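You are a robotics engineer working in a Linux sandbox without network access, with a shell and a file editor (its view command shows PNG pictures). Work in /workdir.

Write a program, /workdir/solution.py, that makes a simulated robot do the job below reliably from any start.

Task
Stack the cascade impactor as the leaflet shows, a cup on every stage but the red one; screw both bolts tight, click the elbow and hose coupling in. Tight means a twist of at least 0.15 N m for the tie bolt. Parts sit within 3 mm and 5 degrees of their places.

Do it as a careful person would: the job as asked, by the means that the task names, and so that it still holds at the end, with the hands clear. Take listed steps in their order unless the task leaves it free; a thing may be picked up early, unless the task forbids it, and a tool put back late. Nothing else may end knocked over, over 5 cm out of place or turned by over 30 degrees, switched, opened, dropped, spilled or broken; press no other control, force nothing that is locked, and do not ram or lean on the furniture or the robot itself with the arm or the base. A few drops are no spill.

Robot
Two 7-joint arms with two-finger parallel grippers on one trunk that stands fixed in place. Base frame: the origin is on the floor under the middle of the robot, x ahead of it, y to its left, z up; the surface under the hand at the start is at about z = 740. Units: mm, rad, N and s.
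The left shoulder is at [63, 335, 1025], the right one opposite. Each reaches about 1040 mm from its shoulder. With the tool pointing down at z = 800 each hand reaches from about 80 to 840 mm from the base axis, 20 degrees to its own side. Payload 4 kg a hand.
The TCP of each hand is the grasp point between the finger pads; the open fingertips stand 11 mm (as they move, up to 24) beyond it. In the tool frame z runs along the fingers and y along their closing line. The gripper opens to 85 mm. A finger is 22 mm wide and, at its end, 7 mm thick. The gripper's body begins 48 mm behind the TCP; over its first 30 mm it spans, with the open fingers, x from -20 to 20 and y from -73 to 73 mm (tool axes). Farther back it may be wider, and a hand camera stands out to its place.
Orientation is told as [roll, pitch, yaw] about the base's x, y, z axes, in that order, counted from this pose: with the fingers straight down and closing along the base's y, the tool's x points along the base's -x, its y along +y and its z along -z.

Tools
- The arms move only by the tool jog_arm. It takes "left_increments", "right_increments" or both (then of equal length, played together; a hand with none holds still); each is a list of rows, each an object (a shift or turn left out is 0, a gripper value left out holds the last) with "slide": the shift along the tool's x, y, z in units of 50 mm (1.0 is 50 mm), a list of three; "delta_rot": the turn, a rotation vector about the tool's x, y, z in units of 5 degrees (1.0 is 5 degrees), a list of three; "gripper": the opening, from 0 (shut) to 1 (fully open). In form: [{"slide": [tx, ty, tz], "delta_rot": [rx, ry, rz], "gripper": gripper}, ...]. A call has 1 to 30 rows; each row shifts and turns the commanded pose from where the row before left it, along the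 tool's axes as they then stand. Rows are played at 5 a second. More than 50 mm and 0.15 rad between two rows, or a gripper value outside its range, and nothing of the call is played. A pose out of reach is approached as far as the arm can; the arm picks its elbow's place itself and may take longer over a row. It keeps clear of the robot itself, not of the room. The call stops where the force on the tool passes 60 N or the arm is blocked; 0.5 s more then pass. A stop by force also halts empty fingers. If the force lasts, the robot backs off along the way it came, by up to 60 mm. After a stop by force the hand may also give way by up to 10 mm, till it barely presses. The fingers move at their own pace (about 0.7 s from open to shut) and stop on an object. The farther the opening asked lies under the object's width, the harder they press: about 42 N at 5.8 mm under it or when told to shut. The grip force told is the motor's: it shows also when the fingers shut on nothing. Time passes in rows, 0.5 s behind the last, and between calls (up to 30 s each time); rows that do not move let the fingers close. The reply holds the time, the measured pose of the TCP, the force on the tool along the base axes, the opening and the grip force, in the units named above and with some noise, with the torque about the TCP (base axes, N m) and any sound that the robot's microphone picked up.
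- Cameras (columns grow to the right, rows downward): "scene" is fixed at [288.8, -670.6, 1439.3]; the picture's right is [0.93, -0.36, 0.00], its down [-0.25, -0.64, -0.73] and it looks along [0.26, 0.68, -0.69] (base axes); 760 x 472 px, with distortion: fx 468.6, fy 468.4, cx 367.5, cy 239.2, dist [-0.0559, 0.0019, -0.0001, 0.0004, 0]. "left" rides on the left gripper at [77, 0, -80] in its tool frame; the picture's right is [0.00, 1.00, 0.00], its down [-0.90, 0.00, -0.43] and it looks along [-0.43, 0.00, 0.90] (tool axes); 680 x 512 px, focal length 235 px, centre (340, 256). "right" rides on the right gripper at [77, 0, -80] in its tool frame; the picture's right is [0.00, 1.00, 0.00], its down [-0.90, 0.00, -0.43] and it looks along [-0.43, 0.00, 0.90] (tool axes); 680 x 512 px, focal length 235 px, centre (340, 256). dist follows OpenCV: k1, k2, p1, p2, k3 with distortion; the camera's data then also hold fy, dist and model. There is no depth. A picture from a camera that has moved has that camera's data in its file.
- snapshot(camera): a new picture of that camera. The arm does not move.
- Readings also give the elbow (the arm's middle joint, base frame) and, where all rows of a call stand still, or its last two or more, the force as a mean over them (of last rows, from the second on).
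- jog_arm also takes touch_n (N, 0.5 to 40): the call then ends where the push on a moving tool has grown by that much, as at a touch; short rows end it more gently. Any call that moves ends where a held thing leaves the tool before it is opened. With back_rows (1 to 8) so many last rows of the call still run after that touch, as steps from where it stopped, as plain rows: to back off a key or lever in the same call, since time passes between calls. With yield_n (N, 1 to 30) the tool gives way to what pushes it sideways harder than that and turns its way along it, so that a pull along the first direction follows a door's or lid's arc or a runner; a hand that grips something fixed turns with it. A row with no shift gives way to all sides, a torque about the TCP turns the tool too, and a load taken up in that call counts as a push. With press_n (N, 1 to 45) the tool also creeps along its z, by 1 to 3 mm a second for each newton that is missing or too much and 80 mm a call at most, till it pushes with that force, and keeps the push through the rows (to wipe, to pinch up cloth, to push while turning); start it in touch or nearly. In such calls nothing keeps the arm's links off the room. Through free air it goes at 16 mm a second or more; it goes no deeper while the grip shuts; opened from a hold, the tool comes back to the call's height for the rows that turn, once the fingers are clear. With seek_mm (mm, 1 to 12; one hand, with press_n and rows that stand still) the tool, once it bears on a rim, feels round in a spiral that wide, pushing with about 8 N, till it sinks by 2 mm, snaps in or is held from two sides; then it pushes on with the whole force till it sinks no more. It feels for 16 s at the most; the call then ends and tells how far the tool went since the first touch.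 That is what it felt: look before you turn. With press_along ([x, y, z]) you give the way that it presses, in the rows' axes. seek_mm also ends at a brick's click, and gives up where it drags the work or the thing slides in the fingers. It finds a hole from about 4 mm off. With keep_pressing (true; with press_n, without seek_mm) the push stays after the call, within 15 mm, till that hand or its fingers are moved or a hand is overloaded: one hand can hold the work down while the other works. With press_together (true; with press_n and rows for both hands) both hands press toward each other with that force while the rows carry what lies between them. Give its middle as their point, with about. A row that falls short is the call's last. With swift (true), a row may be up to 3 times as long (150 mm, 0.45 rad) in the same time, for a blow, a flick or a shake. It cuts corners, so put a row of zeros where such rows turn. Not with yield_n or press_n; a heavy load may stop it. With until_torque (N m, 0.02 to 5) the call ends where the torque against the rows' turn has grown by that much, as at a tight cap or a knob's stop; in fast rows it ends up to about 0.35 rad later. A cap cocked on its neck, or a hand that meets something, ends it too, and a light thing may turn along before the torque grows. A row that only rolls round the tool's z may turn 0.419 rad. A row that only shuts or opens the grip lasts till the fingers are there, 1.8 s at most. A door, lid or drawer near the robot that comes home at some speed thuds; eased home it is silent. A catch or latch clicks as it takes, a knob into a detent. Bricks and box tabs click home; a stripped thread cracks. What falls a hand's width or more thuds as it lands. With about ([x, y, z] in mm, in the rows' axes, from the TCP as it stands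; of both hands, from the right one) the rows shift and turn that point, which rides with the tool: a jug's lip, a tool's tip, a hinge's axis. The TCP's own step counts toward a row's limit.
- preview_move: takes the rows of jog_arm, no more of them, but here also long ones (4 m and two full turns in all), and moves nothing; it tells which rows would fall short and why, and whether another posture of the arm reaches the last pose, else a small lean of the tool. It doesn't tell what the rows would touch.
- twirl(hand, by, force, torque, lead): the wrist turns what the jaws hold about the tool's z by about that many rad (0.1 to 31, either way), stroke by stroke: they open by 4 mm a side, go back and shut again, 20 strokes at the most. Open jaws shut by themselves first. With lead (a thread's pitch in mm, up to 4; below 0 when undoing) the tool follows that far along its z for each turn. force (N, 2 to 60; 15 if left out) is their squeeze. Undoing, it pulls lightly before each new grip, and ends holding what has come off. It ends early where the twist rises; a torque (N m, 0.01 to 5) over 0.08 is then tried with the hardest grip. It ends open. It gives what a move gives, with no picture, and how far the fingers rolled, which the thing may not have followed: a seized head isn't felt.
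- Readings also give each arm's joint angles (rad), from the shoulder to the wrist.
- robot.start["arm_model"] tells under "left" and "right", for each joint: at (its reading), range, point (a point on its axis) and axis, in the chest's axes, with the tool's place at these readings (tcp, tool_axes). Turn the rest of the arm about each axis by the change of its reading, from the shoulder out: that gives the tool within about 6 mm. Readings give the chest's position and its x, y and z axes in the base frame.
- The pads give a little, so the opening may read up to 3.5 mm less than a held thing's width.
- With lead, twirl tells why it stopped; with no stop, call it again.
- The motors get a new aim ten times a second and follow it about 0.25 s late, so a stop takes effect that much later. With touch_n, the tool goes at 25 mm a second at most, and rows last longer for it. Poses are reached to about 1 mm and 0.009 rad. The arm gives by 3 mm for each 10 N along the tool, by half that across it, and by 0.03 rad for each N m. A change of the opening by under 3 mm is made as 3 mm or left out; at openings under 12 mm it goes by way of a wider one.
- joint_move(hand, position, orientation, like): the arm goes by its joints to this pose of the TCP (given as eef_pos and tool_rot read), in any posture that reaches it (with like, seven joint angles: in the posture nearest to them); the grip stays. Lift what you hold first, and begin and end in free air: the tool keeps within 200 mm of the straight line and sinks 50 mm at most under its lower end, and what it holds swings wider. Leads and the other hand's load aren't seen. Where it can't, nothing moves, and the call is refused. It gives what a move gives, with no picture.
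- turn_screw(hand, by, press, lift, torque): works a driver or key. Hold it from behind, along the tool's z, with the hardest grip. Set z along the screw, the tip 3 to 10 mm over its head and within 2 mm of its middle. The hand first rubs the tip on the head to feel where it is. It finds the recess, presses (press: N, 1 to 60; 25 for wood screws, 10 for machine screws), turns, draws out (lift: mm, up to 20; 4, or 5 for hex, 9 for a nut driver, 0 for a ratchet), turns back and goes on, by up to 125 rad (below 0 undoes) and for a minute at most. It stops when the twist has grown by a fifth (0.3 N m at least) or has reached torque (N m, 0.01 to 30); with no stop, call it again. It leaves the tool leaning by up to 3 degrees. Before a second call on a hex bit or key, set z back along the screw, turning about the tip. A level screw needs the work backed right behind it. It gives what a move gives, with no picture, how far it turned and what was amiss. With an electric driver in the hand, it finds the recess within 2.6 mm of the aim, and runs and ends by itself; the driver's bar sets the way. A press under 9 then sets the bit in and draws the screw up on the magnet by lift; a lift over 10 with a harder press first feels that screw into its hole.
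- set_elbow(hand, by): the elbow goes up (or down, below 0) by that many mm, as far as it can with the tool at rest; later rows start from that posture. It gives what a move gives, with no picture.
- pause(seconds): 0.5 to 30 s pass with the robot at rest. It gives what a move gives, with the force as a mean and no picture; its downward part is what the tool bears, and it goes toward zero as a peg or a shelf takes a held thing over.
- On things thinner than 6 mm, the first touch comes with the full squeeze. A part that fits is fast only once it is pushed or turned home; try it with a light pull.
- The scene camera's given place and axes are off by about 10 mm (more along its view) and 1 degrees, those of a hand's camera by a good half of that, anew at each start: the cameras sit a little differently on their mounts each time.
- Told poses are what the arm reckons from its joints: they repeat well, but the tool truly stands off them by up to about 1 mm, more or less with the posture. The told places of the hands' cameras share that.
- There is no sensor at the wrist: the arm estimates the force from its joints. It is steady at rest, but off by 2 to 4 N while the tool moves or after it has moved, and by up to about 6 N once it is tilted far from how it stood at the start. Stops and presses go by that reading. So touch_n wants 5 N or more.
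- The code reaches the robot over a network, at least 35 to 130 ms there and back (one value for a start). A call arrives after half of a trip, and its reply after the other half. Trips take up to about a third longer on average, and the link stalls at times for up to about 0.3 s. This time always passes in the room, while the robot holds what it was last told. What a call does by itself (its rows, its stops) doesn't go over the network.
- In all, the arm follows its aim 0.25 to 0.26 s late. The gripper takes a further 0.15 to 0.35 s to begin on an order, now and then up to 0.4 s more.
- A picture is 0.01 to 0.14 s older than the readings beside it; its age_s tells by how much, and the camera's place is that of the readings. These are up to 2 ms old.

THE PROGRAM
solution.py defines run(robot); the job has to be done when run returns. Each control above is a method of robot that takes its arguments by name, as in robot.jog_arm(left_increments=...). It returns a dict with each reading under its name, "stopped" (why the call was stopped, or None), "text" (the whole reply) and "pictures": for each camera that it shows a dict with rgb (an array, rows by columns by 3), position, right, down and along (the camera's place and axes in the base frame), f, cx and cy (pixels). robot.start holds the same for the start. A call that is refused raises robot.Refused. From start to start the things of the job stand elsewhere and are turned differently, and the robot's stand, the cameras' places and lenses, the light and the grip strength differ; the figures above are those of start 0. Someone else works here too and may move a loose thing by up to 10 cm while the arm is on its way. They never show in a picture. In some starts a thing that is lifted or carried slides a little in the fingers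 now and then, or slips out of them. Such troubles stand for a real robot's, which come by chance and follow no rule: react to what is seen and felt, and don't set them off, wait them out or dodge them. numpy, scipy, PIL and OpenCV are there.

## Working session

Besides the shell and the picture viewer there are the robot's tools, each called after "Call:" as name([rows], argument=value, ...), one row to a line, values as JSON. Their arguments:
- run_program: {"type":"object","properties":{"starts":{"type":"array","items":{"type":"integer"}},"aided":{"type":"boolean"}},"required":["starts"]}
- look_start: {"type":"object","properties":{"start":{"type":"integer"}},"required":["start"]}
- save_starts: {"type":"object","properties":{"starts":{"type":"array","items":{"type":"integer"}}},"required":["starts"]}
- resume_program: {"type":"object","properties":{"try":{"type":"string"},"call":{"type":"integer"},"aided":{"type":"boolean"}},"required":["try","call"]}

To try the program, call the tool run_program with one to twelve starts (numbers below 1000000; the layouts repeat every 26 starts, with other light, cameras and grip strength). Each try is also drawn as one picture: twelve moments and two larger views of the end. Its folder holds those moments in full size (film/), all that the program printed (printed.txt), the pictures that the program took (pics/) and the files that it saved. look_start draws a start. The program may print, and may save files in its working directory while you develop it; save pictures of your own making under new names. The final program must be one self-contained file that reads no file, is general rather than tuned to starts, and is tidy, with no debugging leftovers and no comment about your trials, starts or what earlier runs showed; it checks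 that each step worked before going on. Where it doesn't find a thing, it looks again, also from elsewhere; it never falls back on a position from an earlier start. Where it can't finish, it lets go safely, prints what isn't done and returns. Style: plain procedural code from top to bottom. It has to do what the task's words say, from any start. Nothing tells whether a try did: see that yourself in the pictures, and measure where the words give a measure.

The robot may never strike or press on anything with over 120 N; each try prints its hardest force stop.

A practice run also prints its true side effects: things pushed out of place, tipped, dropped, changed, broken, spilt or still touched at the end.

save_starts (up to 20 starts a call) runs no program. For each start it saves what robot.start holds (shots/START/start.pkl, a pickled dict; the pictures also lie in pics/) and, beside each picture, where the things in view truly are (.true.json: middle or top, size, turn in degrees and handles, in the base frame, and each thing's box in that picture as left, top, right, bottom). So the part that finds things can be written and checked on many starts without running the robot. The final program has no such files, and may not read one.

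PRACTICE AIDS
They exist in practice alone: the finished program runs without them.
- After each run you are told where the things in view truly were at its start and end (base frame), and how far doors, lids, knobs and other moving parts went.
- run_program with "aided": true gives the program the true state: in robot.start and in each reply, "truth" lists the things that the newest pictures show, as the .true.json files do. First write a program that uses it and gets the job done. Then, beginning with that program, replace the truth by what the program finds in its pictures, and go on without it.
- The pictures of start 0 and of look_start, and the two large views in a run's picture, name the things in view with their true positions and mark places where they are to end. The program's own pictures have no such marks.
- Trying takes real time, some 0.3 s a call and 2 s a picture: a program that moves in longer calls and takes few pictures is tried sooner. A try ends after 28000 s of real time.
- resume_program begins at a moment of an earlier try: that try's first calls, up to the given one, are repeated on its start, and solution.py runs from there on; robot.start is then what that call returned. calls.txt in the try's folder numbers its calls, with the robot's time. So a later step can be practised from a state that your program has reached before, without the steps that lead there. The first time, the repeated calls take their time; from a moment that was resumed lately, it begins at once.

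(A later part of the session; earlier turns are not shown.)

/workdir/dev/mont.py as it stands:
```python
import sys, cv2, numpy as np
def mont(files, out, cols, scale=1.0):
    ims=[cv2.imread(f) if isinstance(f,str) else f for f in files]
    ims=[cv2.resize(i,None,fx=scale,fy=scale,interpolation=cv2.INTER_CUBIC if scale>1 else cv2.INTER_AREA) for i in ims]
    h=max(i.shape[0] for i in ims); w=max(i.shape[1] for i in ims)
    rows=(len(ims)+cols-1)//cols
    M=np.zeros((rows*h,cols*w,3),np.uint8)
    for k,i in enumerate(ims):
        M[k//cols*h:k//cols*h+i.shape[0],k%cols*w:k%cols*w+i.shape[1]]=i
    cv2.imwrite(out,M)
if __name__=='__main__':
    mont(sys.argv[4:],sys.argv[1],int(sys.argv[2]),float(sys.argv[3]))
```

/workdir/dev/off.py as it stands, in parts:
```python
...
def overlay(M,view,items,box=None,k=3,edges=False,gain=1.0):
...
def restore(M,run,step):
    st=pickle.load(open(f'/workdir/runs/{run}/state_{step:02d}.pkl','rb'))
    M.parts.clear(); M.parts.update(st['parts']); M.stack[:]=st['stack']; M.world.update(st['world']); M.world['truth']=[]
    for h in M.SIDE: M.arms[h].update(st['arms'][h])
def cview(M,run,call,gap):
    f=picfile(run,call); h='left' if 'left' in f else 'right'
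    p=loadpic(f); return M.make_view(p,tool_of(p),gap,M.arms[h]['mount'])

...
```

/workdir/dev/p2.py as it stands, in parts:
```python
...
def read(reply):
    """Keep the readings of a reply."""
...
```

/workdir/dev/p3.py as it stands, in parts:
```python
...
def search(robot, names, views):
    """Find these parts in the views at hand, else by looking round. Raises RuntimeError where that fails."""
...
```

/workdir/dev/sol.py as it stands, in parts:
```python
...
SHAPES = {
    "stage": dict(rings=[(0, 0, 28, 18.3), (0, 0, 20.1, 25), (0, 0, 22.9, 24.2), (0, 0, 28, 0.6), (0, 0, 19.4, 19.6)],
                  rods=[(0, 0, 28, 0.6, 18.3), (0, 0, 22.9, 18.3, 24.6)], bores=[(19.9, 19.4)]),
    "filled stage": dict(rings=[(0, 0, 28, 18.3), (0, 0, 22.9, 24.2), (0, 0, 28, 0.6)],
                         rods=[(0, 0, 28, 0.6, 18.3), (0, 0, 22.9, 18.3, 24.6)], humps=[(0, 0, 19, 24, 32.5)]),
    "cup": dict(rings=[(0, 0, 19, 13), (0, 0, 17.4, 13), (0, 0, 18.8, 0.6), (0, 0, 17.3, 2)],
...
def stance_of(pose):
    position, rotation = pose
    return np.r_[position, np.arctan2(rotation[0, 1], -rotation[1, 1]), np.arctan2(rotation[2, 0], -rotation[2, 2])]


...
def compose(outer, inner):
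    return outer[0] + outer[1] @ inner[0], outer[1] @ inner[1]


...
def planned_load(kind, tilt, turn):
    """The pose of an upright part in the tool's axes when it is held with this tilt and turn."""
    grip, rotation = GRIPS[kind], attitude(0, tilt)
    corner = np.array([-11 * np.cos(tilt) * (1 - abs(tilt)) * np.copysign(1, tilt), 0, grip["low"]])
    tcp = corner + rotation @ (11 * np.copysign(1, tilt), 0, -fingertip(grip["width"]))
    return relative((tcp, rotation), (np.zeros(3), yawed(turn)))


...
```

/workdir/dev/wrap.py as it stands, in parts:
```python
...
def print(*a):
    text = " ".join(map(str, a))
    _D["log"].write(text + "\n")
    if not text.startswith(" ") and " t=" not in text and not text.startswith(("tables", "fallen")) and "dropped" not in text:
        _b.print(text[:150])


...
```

```bash
cd /workdir; sed -n '/== step 15/,$p' runs/038_start64/log.txt | cut -c1-150 | head -70
```

```text
 == step 15 bolt 1 call 297 real 938 cpu 83
bolt 1 t=609.9 right cost 12.4 at [ 699. -229.  947.] [55. 10.]
    parked left [ 0.1   0.05 -0.02  1.83  0.    1.26 -0.13] [-0.2 -0.6  0.1]
    [301] pic right gap 
    sight bolt 1 r=0.55 moved [ 0.  -0.2  0. ] yaw -0.0 | true err [ 0.4 -0.4 -0. ] at [700.0, -227.0, 838.0] tilt 0 yaw -80.0
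      err [-0.1  0.5  0.3] [ 2.  1. -4.] 
      err [-0.1  0.  -0.5] [ 2.  1. -4.] 
    end [-0.1  0.  -0.5] [-2.4  0.5  0.9]
    gap 24.1 q [ 0.01  0.82 -0.18  0.97  0.    1.24  0.83]
    [305] jog_arm stopped in row 5 (right hand): the held thing left the tool; the commanded pose is now the measured one 
    lost at [ 0. -2. 42.] 14.3
bolt 1 slipped out of the fingers; trying again
      err [-0.4  0.4  0. ] [-1. -1. -0.] 
bolt 1 t=628.5 right cost 12.4 at [ 699. -229.  947.] [55. 10.]
    [309] pic right gap 
    sight bolt 1 r=0.53 moved [ 4.2 -2.1  0. ] yaw -0.0 | true err [ 2.5 -1.5 -0. ] at [702.0, -228.0, 838.0] tilt 2 yaw -76.0
      err [0.3 0.2 0.5] [ 2.  1. -4.] 
      err [ 0.1 -0.2 -0.1] [ 2.  1. -4.] 
    end [ 0.1 -0.2 -0.1] [-1.5 -0.7  0. ]
    gap 24.5 q [ 0.01  0.83 -0.18  0.95  0.    1.25  0.82]
      err [-0.1  0.3  0.2] [ 1. -1. -4.] 
  put cost 11.5 at [648. -25. 970.] [30. 10.]
    [315] pic right gap 
    load steady r=0.37 n=107 [-0.1  0.2 -0. ] [0. 0. 0.] | true err [ 2.1 -2.4 -0.3] at [578.0, -21.0, 885.0] tilt 2 yaw -101.0
    load slid* r=0.57 n=86 [26.7  0.1  3.9] [-0.  -8.9  0. ] | true err [-8.6 -8.5  2.5] at [578.0, -21.0, 885.0] tilt 2 yaw -101.0
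    sight cone r=0.43 moved [ 0.4 -1.4  0. ] yaw -4.6 | true err [ 0.1 -0.3  0. ] at [650.0, -71.0, 932.0] tilt 0 yaw 50.0
    ears 0.43 0.58 at 140
    sight base r=0.68 moved [ 0.3 -1.9  0. ] yaw -0.3 
the cone's ears are not over the posts; trying again
  put cost 16.3 at [644. -20. 967.] [-30.  19.]
    [317] pic right gap 
    load steady r=0.53 n=82 [-0.5 -0.7 -0. ] [0. 0. 0.] | true err [-10.9   3.9   0.9] at [592.0, -28.0, 884.0] tilt 9 yaw -160.0
    load slid* r=0.51 n=86 [ 2.4 -0.6 -0.5] [-0.  -0.9 -0. ] | true err [-12.2   4.5   0.4] at [592.0, -28.0, 884.0] tilt 9 yaw -160.0
    sight cone r=0.60 moved [0.3 0.8 0. ] yaw -0.7 | true err [0.4 0.5 0. ] at [650.0, -71.0, 932.0] tilt 0 yaw 50.0
    ears 0.60 0.57 at 140
    sight base r=0.62 moved [ 0.7 -1.   0. ] yaw -0.2 
the cone's ears are not over the posts; trying again
  put cost 17.5 at [643. -21. 968.] [-30.  20.]
    [319] pic right gap 
    load steady r=0.54 n=85 [ 0.2 -0.1  0. ] [0. 0. 0.] | true err [-12.4   4.6   0.2] at [592.0, -28.0, 885.0] tilt 10 yaw -161.0
    load slid* r=0.56 n=85 [-1.5 -0.2  0.4] [-0.   0.5 -0. ] | true err [-11.6   4.2   0.7] at [592.0, -28.0, 885.0] tilt 10 yaw -161.0
    sight cone r=0.61 moved [-0.1  0.   0. ] yaw 0.1 | true err [0.3 0.5 0. ] at [650.0, -71.0, 932.0] tilt 0 yaw 50.0
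    ears 0.61 0.58 at 140
    sight base r=0.64 moved [ 0.6 -1.1  0. ] yaw -0.2 
the cone's ears are not over the posts; trying again
      err [ 0.1  0.1 -0.5] [ 0. -3. -3.] 
    [322] jog_arm stopped in row 7 (right hand): the force on the tool changed by as much as was asked; the commanded pose now lies on the row's line,
      err [ 0.5 -0.  -0. ] [ 3. -3. -2.] touch
    end [ 0.5 -0.  39.9] [-0.2  0.   0.9]
      err [ 0.1 -0.2 -0.1] [ 2. -2. -2.] 
    [324] jog_arm stopped in row 7 (right hand): the force on the tool changed by as much as was asked; the commanded pose now lies on the row's line,
      err [-0.   0.3  0. ] [ 4. -5. -1.] touch
    end [-0.   0.3 39.8] [-0.5  0.1  1. ]
      err [-0.  -0.  -0.8] [ 2. -2. -2.] 
    [326] jog_arm stopped in row 7 (right hand): the force on the tool changed by as much as was asked; the commanded pose now lies on the row's line,
      err [0.4 0.8 0. ] [ 2. -2. -2.] touch
    end [ 0.4  0.8 39.6] [-0.3 -0.4  1.5]
      err [0.1 0.5 0.3] [ 2. -2. -2.] 
    [328] jog_arm stopped in row 7 (right hand): the force on the tool changed by as much as was asked; the commanded pose now lies on the row's line,
      err [ 0.6  0.2 -0. ] [ 5. -5. -1.] touch
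    end [ 0.6  0.3 39.7] [-0.6 -0.1  0.7]
      err [ 0.2 -0.6 -0.3] [ 2. -2. -2.] 
    [330] jog_arm stopped in row 7 (right hand): the force on the tool changed by as much as was asked; the commanded pose now lies on the row's line,
      err [0.3 0.5 0. ] [ 3. -3. -2.] touch
    end [ 0.4  0.4 39.8] [-0.9  0.2  2. ]
      err [ 0.2  0.6 -0.3] [ 2. -2. -2.] 
    [332] jog_arm stopped in row 7 (right hand): the force on the tool changed by as much as was asked; the commanded pose now lies on the row's line,
      err [-0.4  0.1 -0. ] [ 3. -3. -2.] touch
    end [-0.3  0.3 39.5] [-0.6 -0.8  1. ]
      err [ 0.1  0.2 -0.2] [ 2. -2. -2.] 
```

View /workdir/runs/038_start64/film.png

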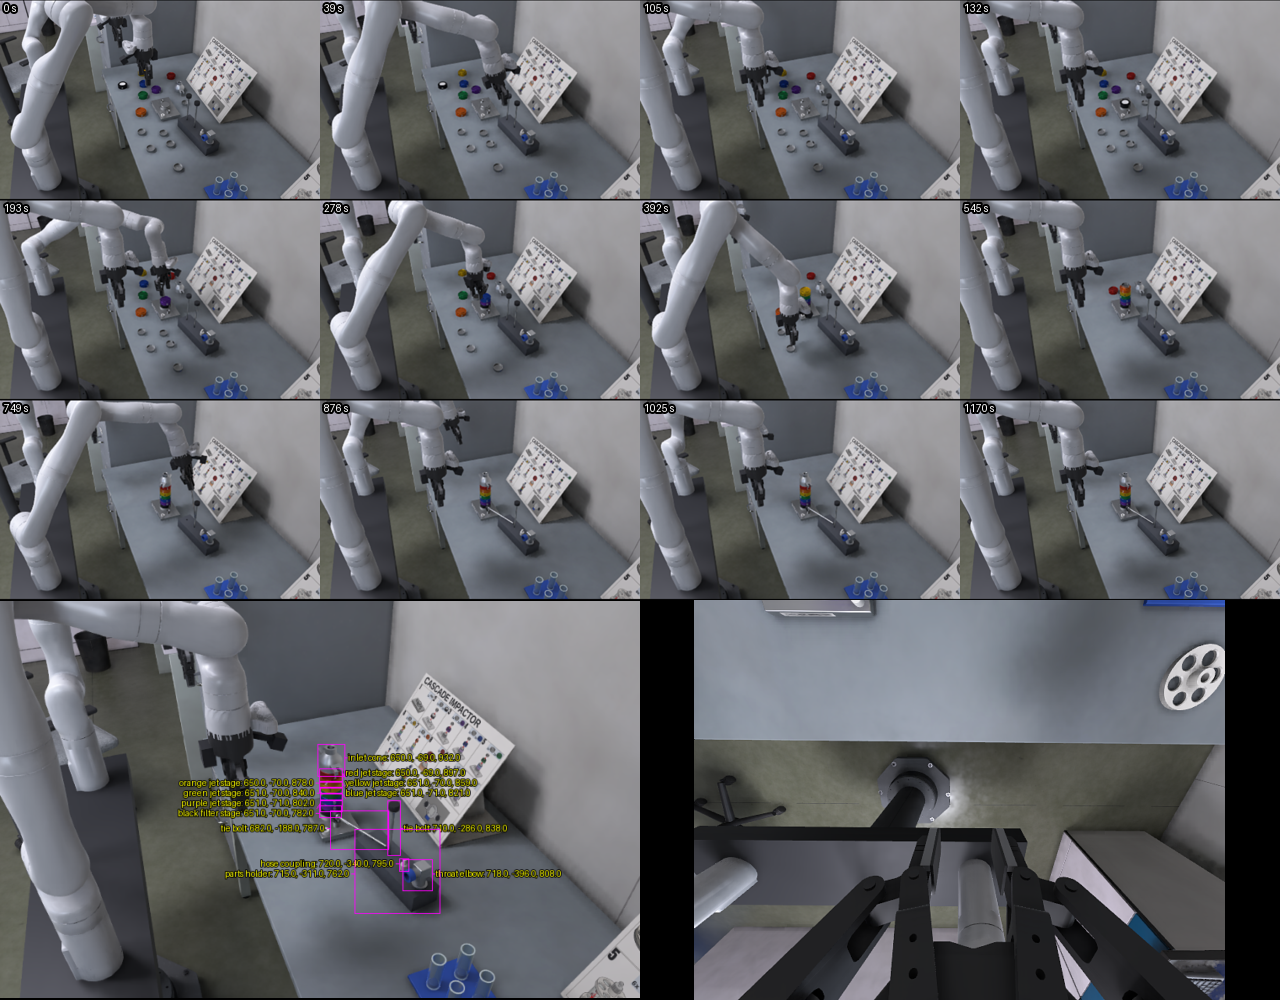

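```bash
cd /workdir/dev; sed -n '/^def sight_load/,/^def footing/p' p3.py; cat > t25.py <<'EOF'
from off import *
import sol as M
run='038_start64'; restore(M,run,15)
ims=[]
for c in (315,317,319):
    v=cview(M,run,c,24.5); tool=v['tool']
    load=M.planned_load('bolt',np.radians(10),0); exp=M.compose(tool,load)
    print(c,M.stance_of(tool).round(2))
    ims.append(overlay(M,v,[(M.SHAPES['bolt'],exp)],box=(280,200,400,340),k=5,edges=False))
mont(ims,'/workdir/view/a.png',3)
EOF
python t25.py; cd ..; for r in runs/028_* runs/034_* runs/038_*; do echo -n "${r#runs/}: "; sed -n '/== step 15/,/== step 17/p' $r/log.txt | grep "load " | sed -E 's/ +load (steady|slid)(\*?) r=([0-9.]+) n=([0-9]+) \[[^]]*\] \[ *[-0-9.]+ +([-0-9.]+) .*true err \[([^]]*)\].*tilt ([0-9]+).*/\1\2 \3 n\4 sw\5 e[\6] t\7;/' | tr -s ' ' | tr '\n' ' '; echo; done | cut -c1-420
```

```text
def sight_load(view, hand):
    """Correct how the held part sits in the fingers, in case it has slid or swung.

    The grasp is believed unless the picture clearly tells otherwise, or the part has already missed its place.
    """
    arm = arms[hand]
    kind, tool = kind_of(arm["held"]), arm["pose"]
    shape, pivot = SHAPES[kind], (GRIPS[kind]["low"] + 5) * UP
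    expected = compose(tool, arm["load"])
    swings = np.radians(np.arange(-12, 12.5, 1.0 if kind == "bolt" else 4.0))
    guesses = [turned(expected, swing * tool[1][:, 1], expected[0] + expected[1] @ pivot) for swing in swings]
    reach, trust = (15, 0.0) if arm["misses"] else (6, 0.14)
    axes = np.c_[np.cross(tool[1][:, 1], UP), tool[1][:, 1], UP]
    shifts = grid(1.0, 0, 0, 9) if slanting(view) else grid(1.5, reach, 0, 9) @ tool[1].T
    guesses = [best_shift([view], shape, guess, shifts) for guess in guesses]
    guesses = sorted(guesses, key=lambda guess: -evidence(view, shape, guess).sum())[:3]
    twist = 0.05 if "lines" in shape else 0
    ahead, down = (0.1, 1.0) if slanting(view) else (1.0, 0.1)
    steady = fit([view], shape, expected, (ahead, 0.3, down, 0, 0, twist), axes, pivot)
    slid = max((fit([view], shape, guess, (3 * ahead, 0.3, 3, 0, 0.1, twist), axes, pivot) for guess in guesses),
               key=lambda pose: evidence(view, shape, pose).sum())
    pose = slid if evidence(view, shape, slid).sum() > (evidence(view, shape, steady) + trust).sum() else steady
    for tag, each in (("steady", steady), ("slid", slid)): print(f"    load {tag}{'*' if each is pose else ''} r={evidence(view, shape, each).mean() + 0.25:.2f} n={len(evidence(view, shape, each))} {((each[0] - expected[0]) @ axes).round(1)} {np.degrees(Rotation.from_matrix(each[1] @ expected[1].T).as_rotvec() @ axes).round(1)}", true_error(arm["held"], each))  # DBG
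    if evidence(view, shape, pose).sum() > 0:
        arm["load"] = relative(tool, pose)


def true_error(name, pose):  # DBG
    kind = kind_of(name)  # DBG
    centre = pose[0] + pose[1][:, 2] * dict(stage=12.5, cup=6.5, cone=29, bolt=93, elbow=35, coupling=20, base=18, socket=0)[kind]  # DBG
    near = [t for t in world["truth"] if kind in t["name"] and np.linalg.norm(t["centre"] - centre) < 18]  # DBG
    near.sort(key=lambda t: np.linalg.norm(t["centre"] - centre))  # DBG
    return f"| true err {(centre - near[0]['centre']).round(1)} at {near[0]['centre']} tilt {near[0]['tilt']} yaw {near[0]['yaw']}" if near else ""  # DBG
  # DBG
  # DBG
def footing(name):
315 [578.32 -24.97 994.23   0.52   0.18]
317 [574.98 -20.8  991.9   -0.53   0.34]
319 [573.87 -20.46 992.42  -0.53   0.34]
028_start16: steady* 0.71 n110 sw0. e[-0.1 -0.5 -0.3] t0; slid 0.72 n108 sw-0.3 e[-0.4 -0.3 -0.1] t0; steady* 0.69 n107 sw0. e[ 0.4 0.4 -0. ] t0; slid 0.71 n106 sw-0.3 e[0.1 0.2 0.1] t0; 
028_start17: steady* 0.62 n97 sw0. e[1.1 1.5 0.5] t0; slid 0.68 n96 sw-0.4 e[ 0.2 1. -0.4] t0; steady* 0.66 n103 sw0. e[0.7 1.6 0.1] t0; slid 0.67 n103 sw-0.2 e[ 0.2 1.3 -0.7] t0; 
028_start18: steady* 0.70 n92 sw0. e[ 1. -1.6 0.1] t0; slid 0.70 n92 sw-0.1 e[ 0.8 -1.8 -0.1] t0; steady* 0.68 n103 sw0. e[ 0.3 -1.6 0.2] t0; slid 0.67 n104 sw-0.1 e[ 0.1 -1.7 0.1] t0; 
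028_start20: steady* 0.74 n108 sw0. e[ 0.4 -0.2 -0. ] t0; slid 0.63 n118 sw3.6 e[ 4.8 2.5 -0. ] t0; steady* 0.69 n109 sw0. e[0.3 0.7 0.3] t0; slid 0.71 n107 sw-0.4 e[-0.1 0.4 0.2] t0; 
028_start21: steady* 0.63 n81 sw0. e[0.9 0.3 0.2] t0; slid 0.66 n83 sw-0.2 e[ 0.2 0. -0.9] t0; steady* 0.69 n102 sw0. e[ 0.2 0.3 -0.1] t0; slid 0.72 n102 sw-0.3 e[-0.4 -0. -0.8] t0; 
028_start23: steady 0.50 n85 sw0. e[ 1. -0.3 2.6] t0; slid* 0.69 n89 sw-0.5 e[-0.4 0.4 -2.1] t0; steady* 0.59 n100 sw0. e[-0.9 0.5 -0.6] t0; slid 0.59 n102 sw0.2 e[-1.3 0.2 -2.1] t0; 
028_start24: steady* 0.61 n98 sw0. e[-0.4 -0.1 -0.9] t0; slid 0.64 n100 sw-0.4 e[-1.2 -0.5 -1.6] t0; steady* 0.52 n102 sw0. e[ 0.1 0.8 -1.2] t0; slid 0.53 n104 sw-0.3 e[-0.5 0.4 -1.8] t0; 
028_start25: steady* 0.70 n98 sw0. e[ 0.9 -0.4 -0.8] t0; slid 0.72 n100 sw-0.4 e[ 0.2 -0.8 -1.5] t0; steady* 0.73 n108 sw0. e[ 0.3 -0.4 -0.9] t0; slid 0.73 n107 sw-0.2 e[ 0.4 -0.3 -0.3] t0; 
028_start59: steady* 0.60 n93 sw0. e[ 0.6 -0.5 0.4] t0; slid 0.62 n93 sw-0.1 e[-0.7 -1.3 -2.1] t0; steady* 0.65 n102 sw0. e[0.4 0.5 2. ] t0; slid 0.72 n104 sw0. e[-0.5 -0. -0.8] t0; 
034_start53: steady* 0.68 n106 sw0. e[ 0.7 0.1 -0.5] t0; slid 0.70 n104 sw-0.5 e[ 0.3 -0.1 -0.1] t0; steady* 0.73 n107 sw0. e[-0.1 -0.2 0.4] t0; slid 0.73 n107 sw-0.2 e[-0.3 -0.3 0.5] t0; 
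034_start56: steady* 0.59 n100 sw0. e[ 0.6 0. -0.3] t0; slid 0.65 n102 sw-0.5 e[-0.6 -0.8 -1.7] t0; steady* 0.45 n111 sw0. e[-0.8 0. -0.8] t1; slid 0.49 n119 sw5. e[ 5.4 3.8 -0.8] t1; 
034_start57: 
034_start58: steady* 0.68 n103 sw0. e[-0.6 -0.4 -0.2] t0; slid 0.67 n104 sw0.1 e[-0.5 -0.3 -0.3] t0; steady* 0.67 n106 sw0. e[-0.2 0.4 -0.6] t0; slid 0.68 n104 sw-0.2 e[-0.6 0.2 -1. ] t0; 
034_start60: steady* 0.65 n95 sw0. e[ 0.3 0.3 -0.7] t0; slid 0.70 n96 sw-0.3 e[-0.8 -0.2 -2.3] t0; steady* 0.66 n103 sw0. e[ 1. 1.1 -0.9] t0; slid 0.70 n103 sw-0.3 e[ 0.1 0.6 -2.3] t0; 
034_start61: steady* 0.59 n102 sw0. e[-0.4 0.7 -0.8] t0; slid 0.59 n105 sw0.1 e[-0.9 1.1 -2.2] t0; steady* 0.66 n105 sw0. e[-0.1 0.6 -1. ] t0; slid 0.67 n105 sw-0.1 e[-0.4 0.4 -1.6] t0; 
038_start204: steady* 0.47 n90 sw0. e[0.1 0.6 0.4] t0; slid 0.53 n93 sw0.3 e[-1. 0.3 -3.7] t0; steady 0.48 n90 sw0. e[-0.4 0. 0.3] t0; slid* 0.53 n93 sw0.4 e[-1.6 -0.4 -4.5] t0; steady 0.58 n92 sw0. e[-0.9 -0.8 -4.2] t1; slid* 0.58 n92 sw-0.2 e[-0.9 -0.9 -3.7] t1; steady* 0.71 n281 sw-0. e[ 0.4 -0.2 0.4] t0; slid 0.74 n281 sw-0. e[-0. -0. -0.7] t0; steady* 0.42 n96 sw0. e[-0.4 -1.3 0.2] t1; slid 0.64 n64 sw-11. e[-13
038_start62: steady* 0.68 n105 sw0. e[ 0.3 -0.4 -0.3] t0; slid 0.68 n105 sw-0.1 e[ 0.1 -0.5 -0.3] t0; steady 0.67 n107 sw0. e[ 0.4 -0.4 -0.6] t0; slid* 0.67 n107 sw-0.1 e[ 0.2 -0.5 -0.7] t0; steady* 0.68 n108 sw0. e[ 0.2 -0.6 -0.7] t0; slid 0.68 n107 sw-0. e[ 0.3 -0.5 -0.5] t0; steady* 0.61 n275 sw0. e[ 0.3 0.3 -0.3] t1; slid 0.61 n275 sw0. e[ 0.3 0.3 -0.3] t1; steady* 0.65 n103 sw0. e[ 0.7 0.3 -0.1] t1; slid 0.68 n1
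038_start63: steady* 0.68 n106 sw0. e[1. 0.6 0.3] t0; slid 0.70 n108 sw-0.2 e[ 0.2 0.2 -0.8] t0; steady 0.68 n106 sw0. e[0.9 0.5 0.2] t0; slid* 0.70 n107 sw-0.2 e[ 0.2 0.2 -0.8] t0; steady 0.69 n106 sw0. e[ 0.3 0.1 -0.8] t0; slid* 0.70 n106 sw-0. e[ 0.1 -0. -1.2] t0; steady* 0.58 n247 sw-0. e[ 0.2 0.4 -0.7] t0; slid 0.59 n247 sw0.4 e[ 0.2 0.4 -0.8] t0; steady 0.33 n107 sw0. e[-0. 1.9 -0.3] t1; slid* 0.52 n86 sw-9.7 e
038_start64: steady 0.37 n107 sw0. e[ 2.1 -2.4 -0.3] t2; slid* 0.57 n86 sw-8.9 e[-8.6 -8.5 2.5] t2; steady 0.53 n82 sw0. e[-10.9 3.9 0.9] t9; slid* 0.51 n86 sw-0.9 e[-12.2 4.5 0.4] t9; steady 0.54 n85 sw0. e[-12.4 4.6 0.2] t10; slid* 0.56 n85 sw0.5 e[-11.6 4.2 0.7] t10; steady* 0.66 n236 sw-0. e[-0.2 -1.2 0. ] t0; slid 0.66 n236 sw0. e[-0.2 -1.2 0.1] t0; steady* 0.65 n245 sw-0. e[ 0.3 -0.8 -0.8] t0; slid 0.66 n246 sw
```

View /workdir/view/a.png

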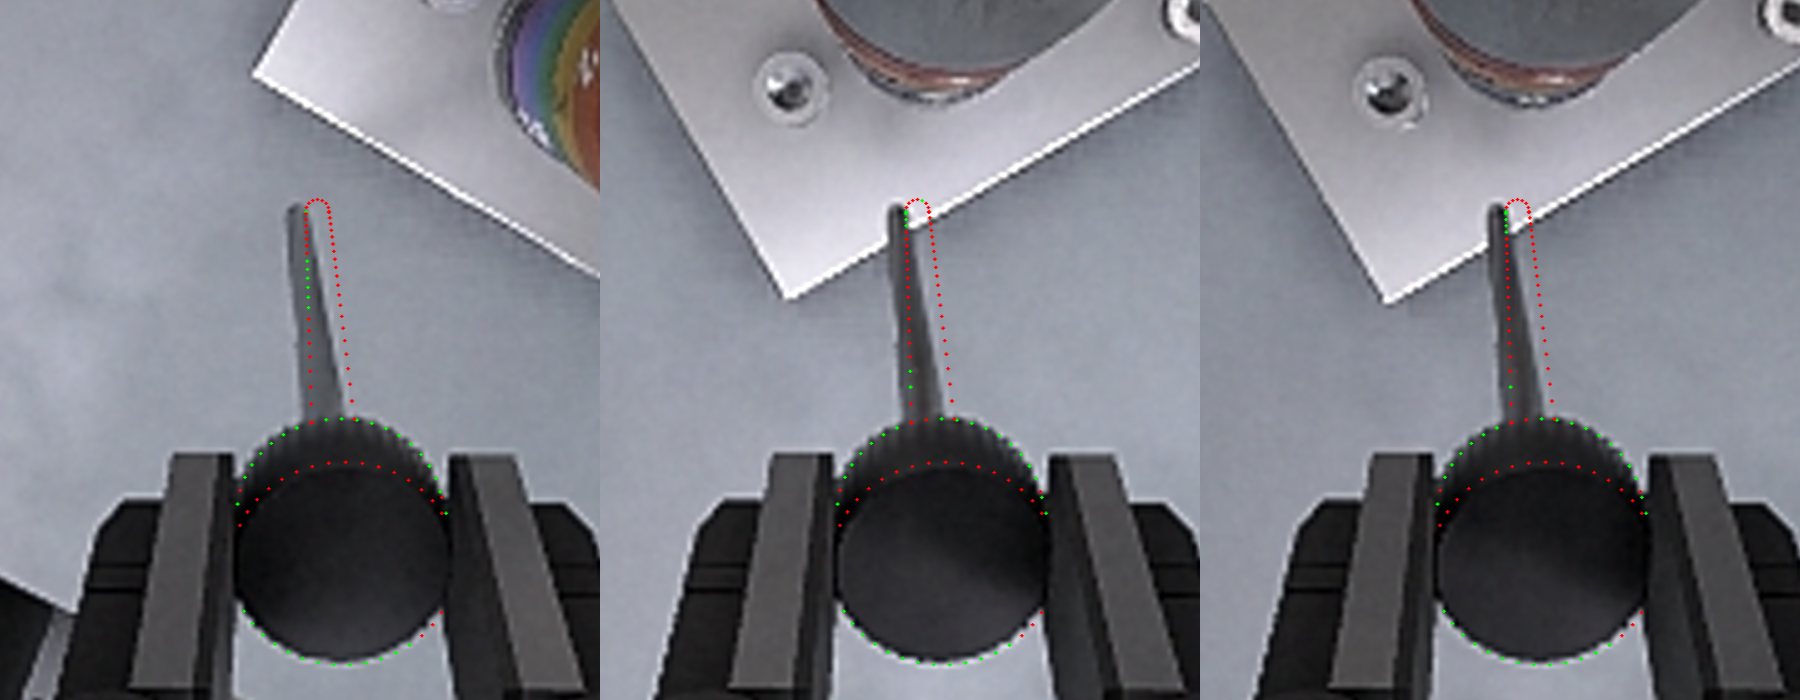

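```bash
cd /workdir; python - <<'EOF'
import glob,re,collections
lifts=collections.Counter(); slips=collections.defaultdict(list)
S='black purple blue green yellow orange red'.split()
for f in sorted(glob.glob('runs/0[23]*/log.txt')):
    if re.search('/03[1234]_',f): continue
    L=open(f).read().split('\n'); kind=None
    for i,l in enumerate(L):
        m=re.match(r'(\w+)( \d)? t=',l)
        if m: kind='stage' if m[1] in S else m[1]
        if l.startswith('    gap ') and kind: lifts[kind]+=1; at=i
        if 'left the tool' in l and kind:
            slips[kind].append((f[5:8],re.search(r'row (\d+)',l)[1],L[i+1].strip()[8:40] if 'lost' in L[i+1] else ''))
print(lifts)
for k,v in slips.items():
    print(k,len(v))
    if k not in('stage','cup'): print('  ',v)
print([ (s[1],s[2].split(']')[0][1:].split()) for s in slips['cup'][-25:]])
EOF
grep -h slipped runs/035*/printed.txt | cut -d' ' -f1 | sort | uniq -c
```

```text
Counter({'stage': 296, 'cup': 203, 'bolt': 116, 'coupling': 82, 'cone': 61, 'elbow': 45})
stage 70
cup 40
bolt 3
   [('021', '5', '[ 0.  1. 44.] 13.1'), ('029', '6', '[-0.  0. 52.] 17.2'), ('038', '5', '[ 0. -2. 42.] 14.3')]
cone 3
   [('029', '4', '[ 0.  1. 29.] 20.9'), ('029', '16', '[ -5. -13.  40.] 20.7'), ('029', '12', '[-249.  -92.   56.] 21.1')]
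coupling 1
   [('029', '11', '[-95. 173.  13.] 2.4')]
[('4', ['-1.', '0.', '29.']), ('6', ['29.', '30.', '214.']), ('5', ['22.', '22.', '64.']), ('5', ['-14.', '44.', '93.']), ('8', ['118.', '67.', '129.']), ('4', ['14.', '-3.', '93.']), ('8', ['48.', '106.', '113.']), ('4', ['-1.', '0.', '29.']), ('4', ['-1.', '1.', '29.']), ('11', ['0.', '-1.', '8.']), ('4', ['0.', '0.', '30.']), ('12', ['1.', '-0.', '28.']), ('4', ['0.', '0.', '30.']), ('17', ['-1.', '0.', '28.']), ('6', ['21.', '111.', '32.']), ('4', ['-59.', '16.', '64.']), ('5', ['67.', '164.', '41.']), ('4', ['-0.', '-1.', '31.']), ('17', ['-0.', '0.', '13.']), ('6', ['1.', '-0.', '154.']), ('15', ['-45.', '313.', '119.']), ('4', ['0.', '-0.', '29.']), ('4', ['-0.', '-0.', '29.']), ('5', ['-1.', '0.', '151.']), ('17', ['84.', '183.', '33.'])]
      1 blue
      1 bolt
      4 cup
      1 purple
```

```bash
cd /workdir; ls; wc -l dev/p1.py dev/p2.py dev/p3.py; cat dev/build.sh; cat dev/ed.py
```

```text
__pycache__
dev
pics
runs
shots
solution.py
start0
view
  575 dev/p1.py
  420 dev/p2.py
  608 dev/p3.py
 1603 total
#!/bin/bash
# build.sh: dev build (log.txt, states) | build.sh clean | build.sh resume RUN STEP
cd /workdir
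cat dev/p1.py dev/p2.py dev/p3.py > dev/sol.py
if [ "$1" = clean ]; then grep -v '# DBG$' dev/sol.py > solution.py
else cat dev/sol.py dev/wrap.py > solution.py; fi
if [ "$1" = resume ]; then python - "$2" "$3" <<'PY'
import sys,base64,pickle
raw=open(f'runs/{sys.argv[1]}/state_{int(sys.argv[2]):02d}.pkl','rb').read()
s=open('solution.py').read().replace('RESUME = None','RESUME = _p.loads(_64.b64decode("%s"))'%base64.b64encode(raw).decode())
open('solution.py','w').write(s); print('resume at call',pickle.loads(raw)['calls'])
PY
fi
python -m py_compile solution.py; wc -l solution.py
def sub(f, a, b):
    f='/workdir/dev/'+f+'.py'; s=open(f).read(); assert s.count(a)==1,(f,a[:80],s.count(a)); open(f,'w').write(s.replace(a,b))
def fn(f, name, new):
    "replace a whole top-level function"
    import re
    f='/workdir/dev/'+f+'.py'; s=open(f).read()
    m=re.search(r'^def '+name+r'\(.*?(?=\n\n\n|\n  # DBG\n|\n?\Z)',s,re.S|re.M); assert m,name
    open(f,'w').write(s[:m.start()]+new.strip('\n')+s[m.end():] if new else s[:m.start()]+s[m.end()+3:])
```

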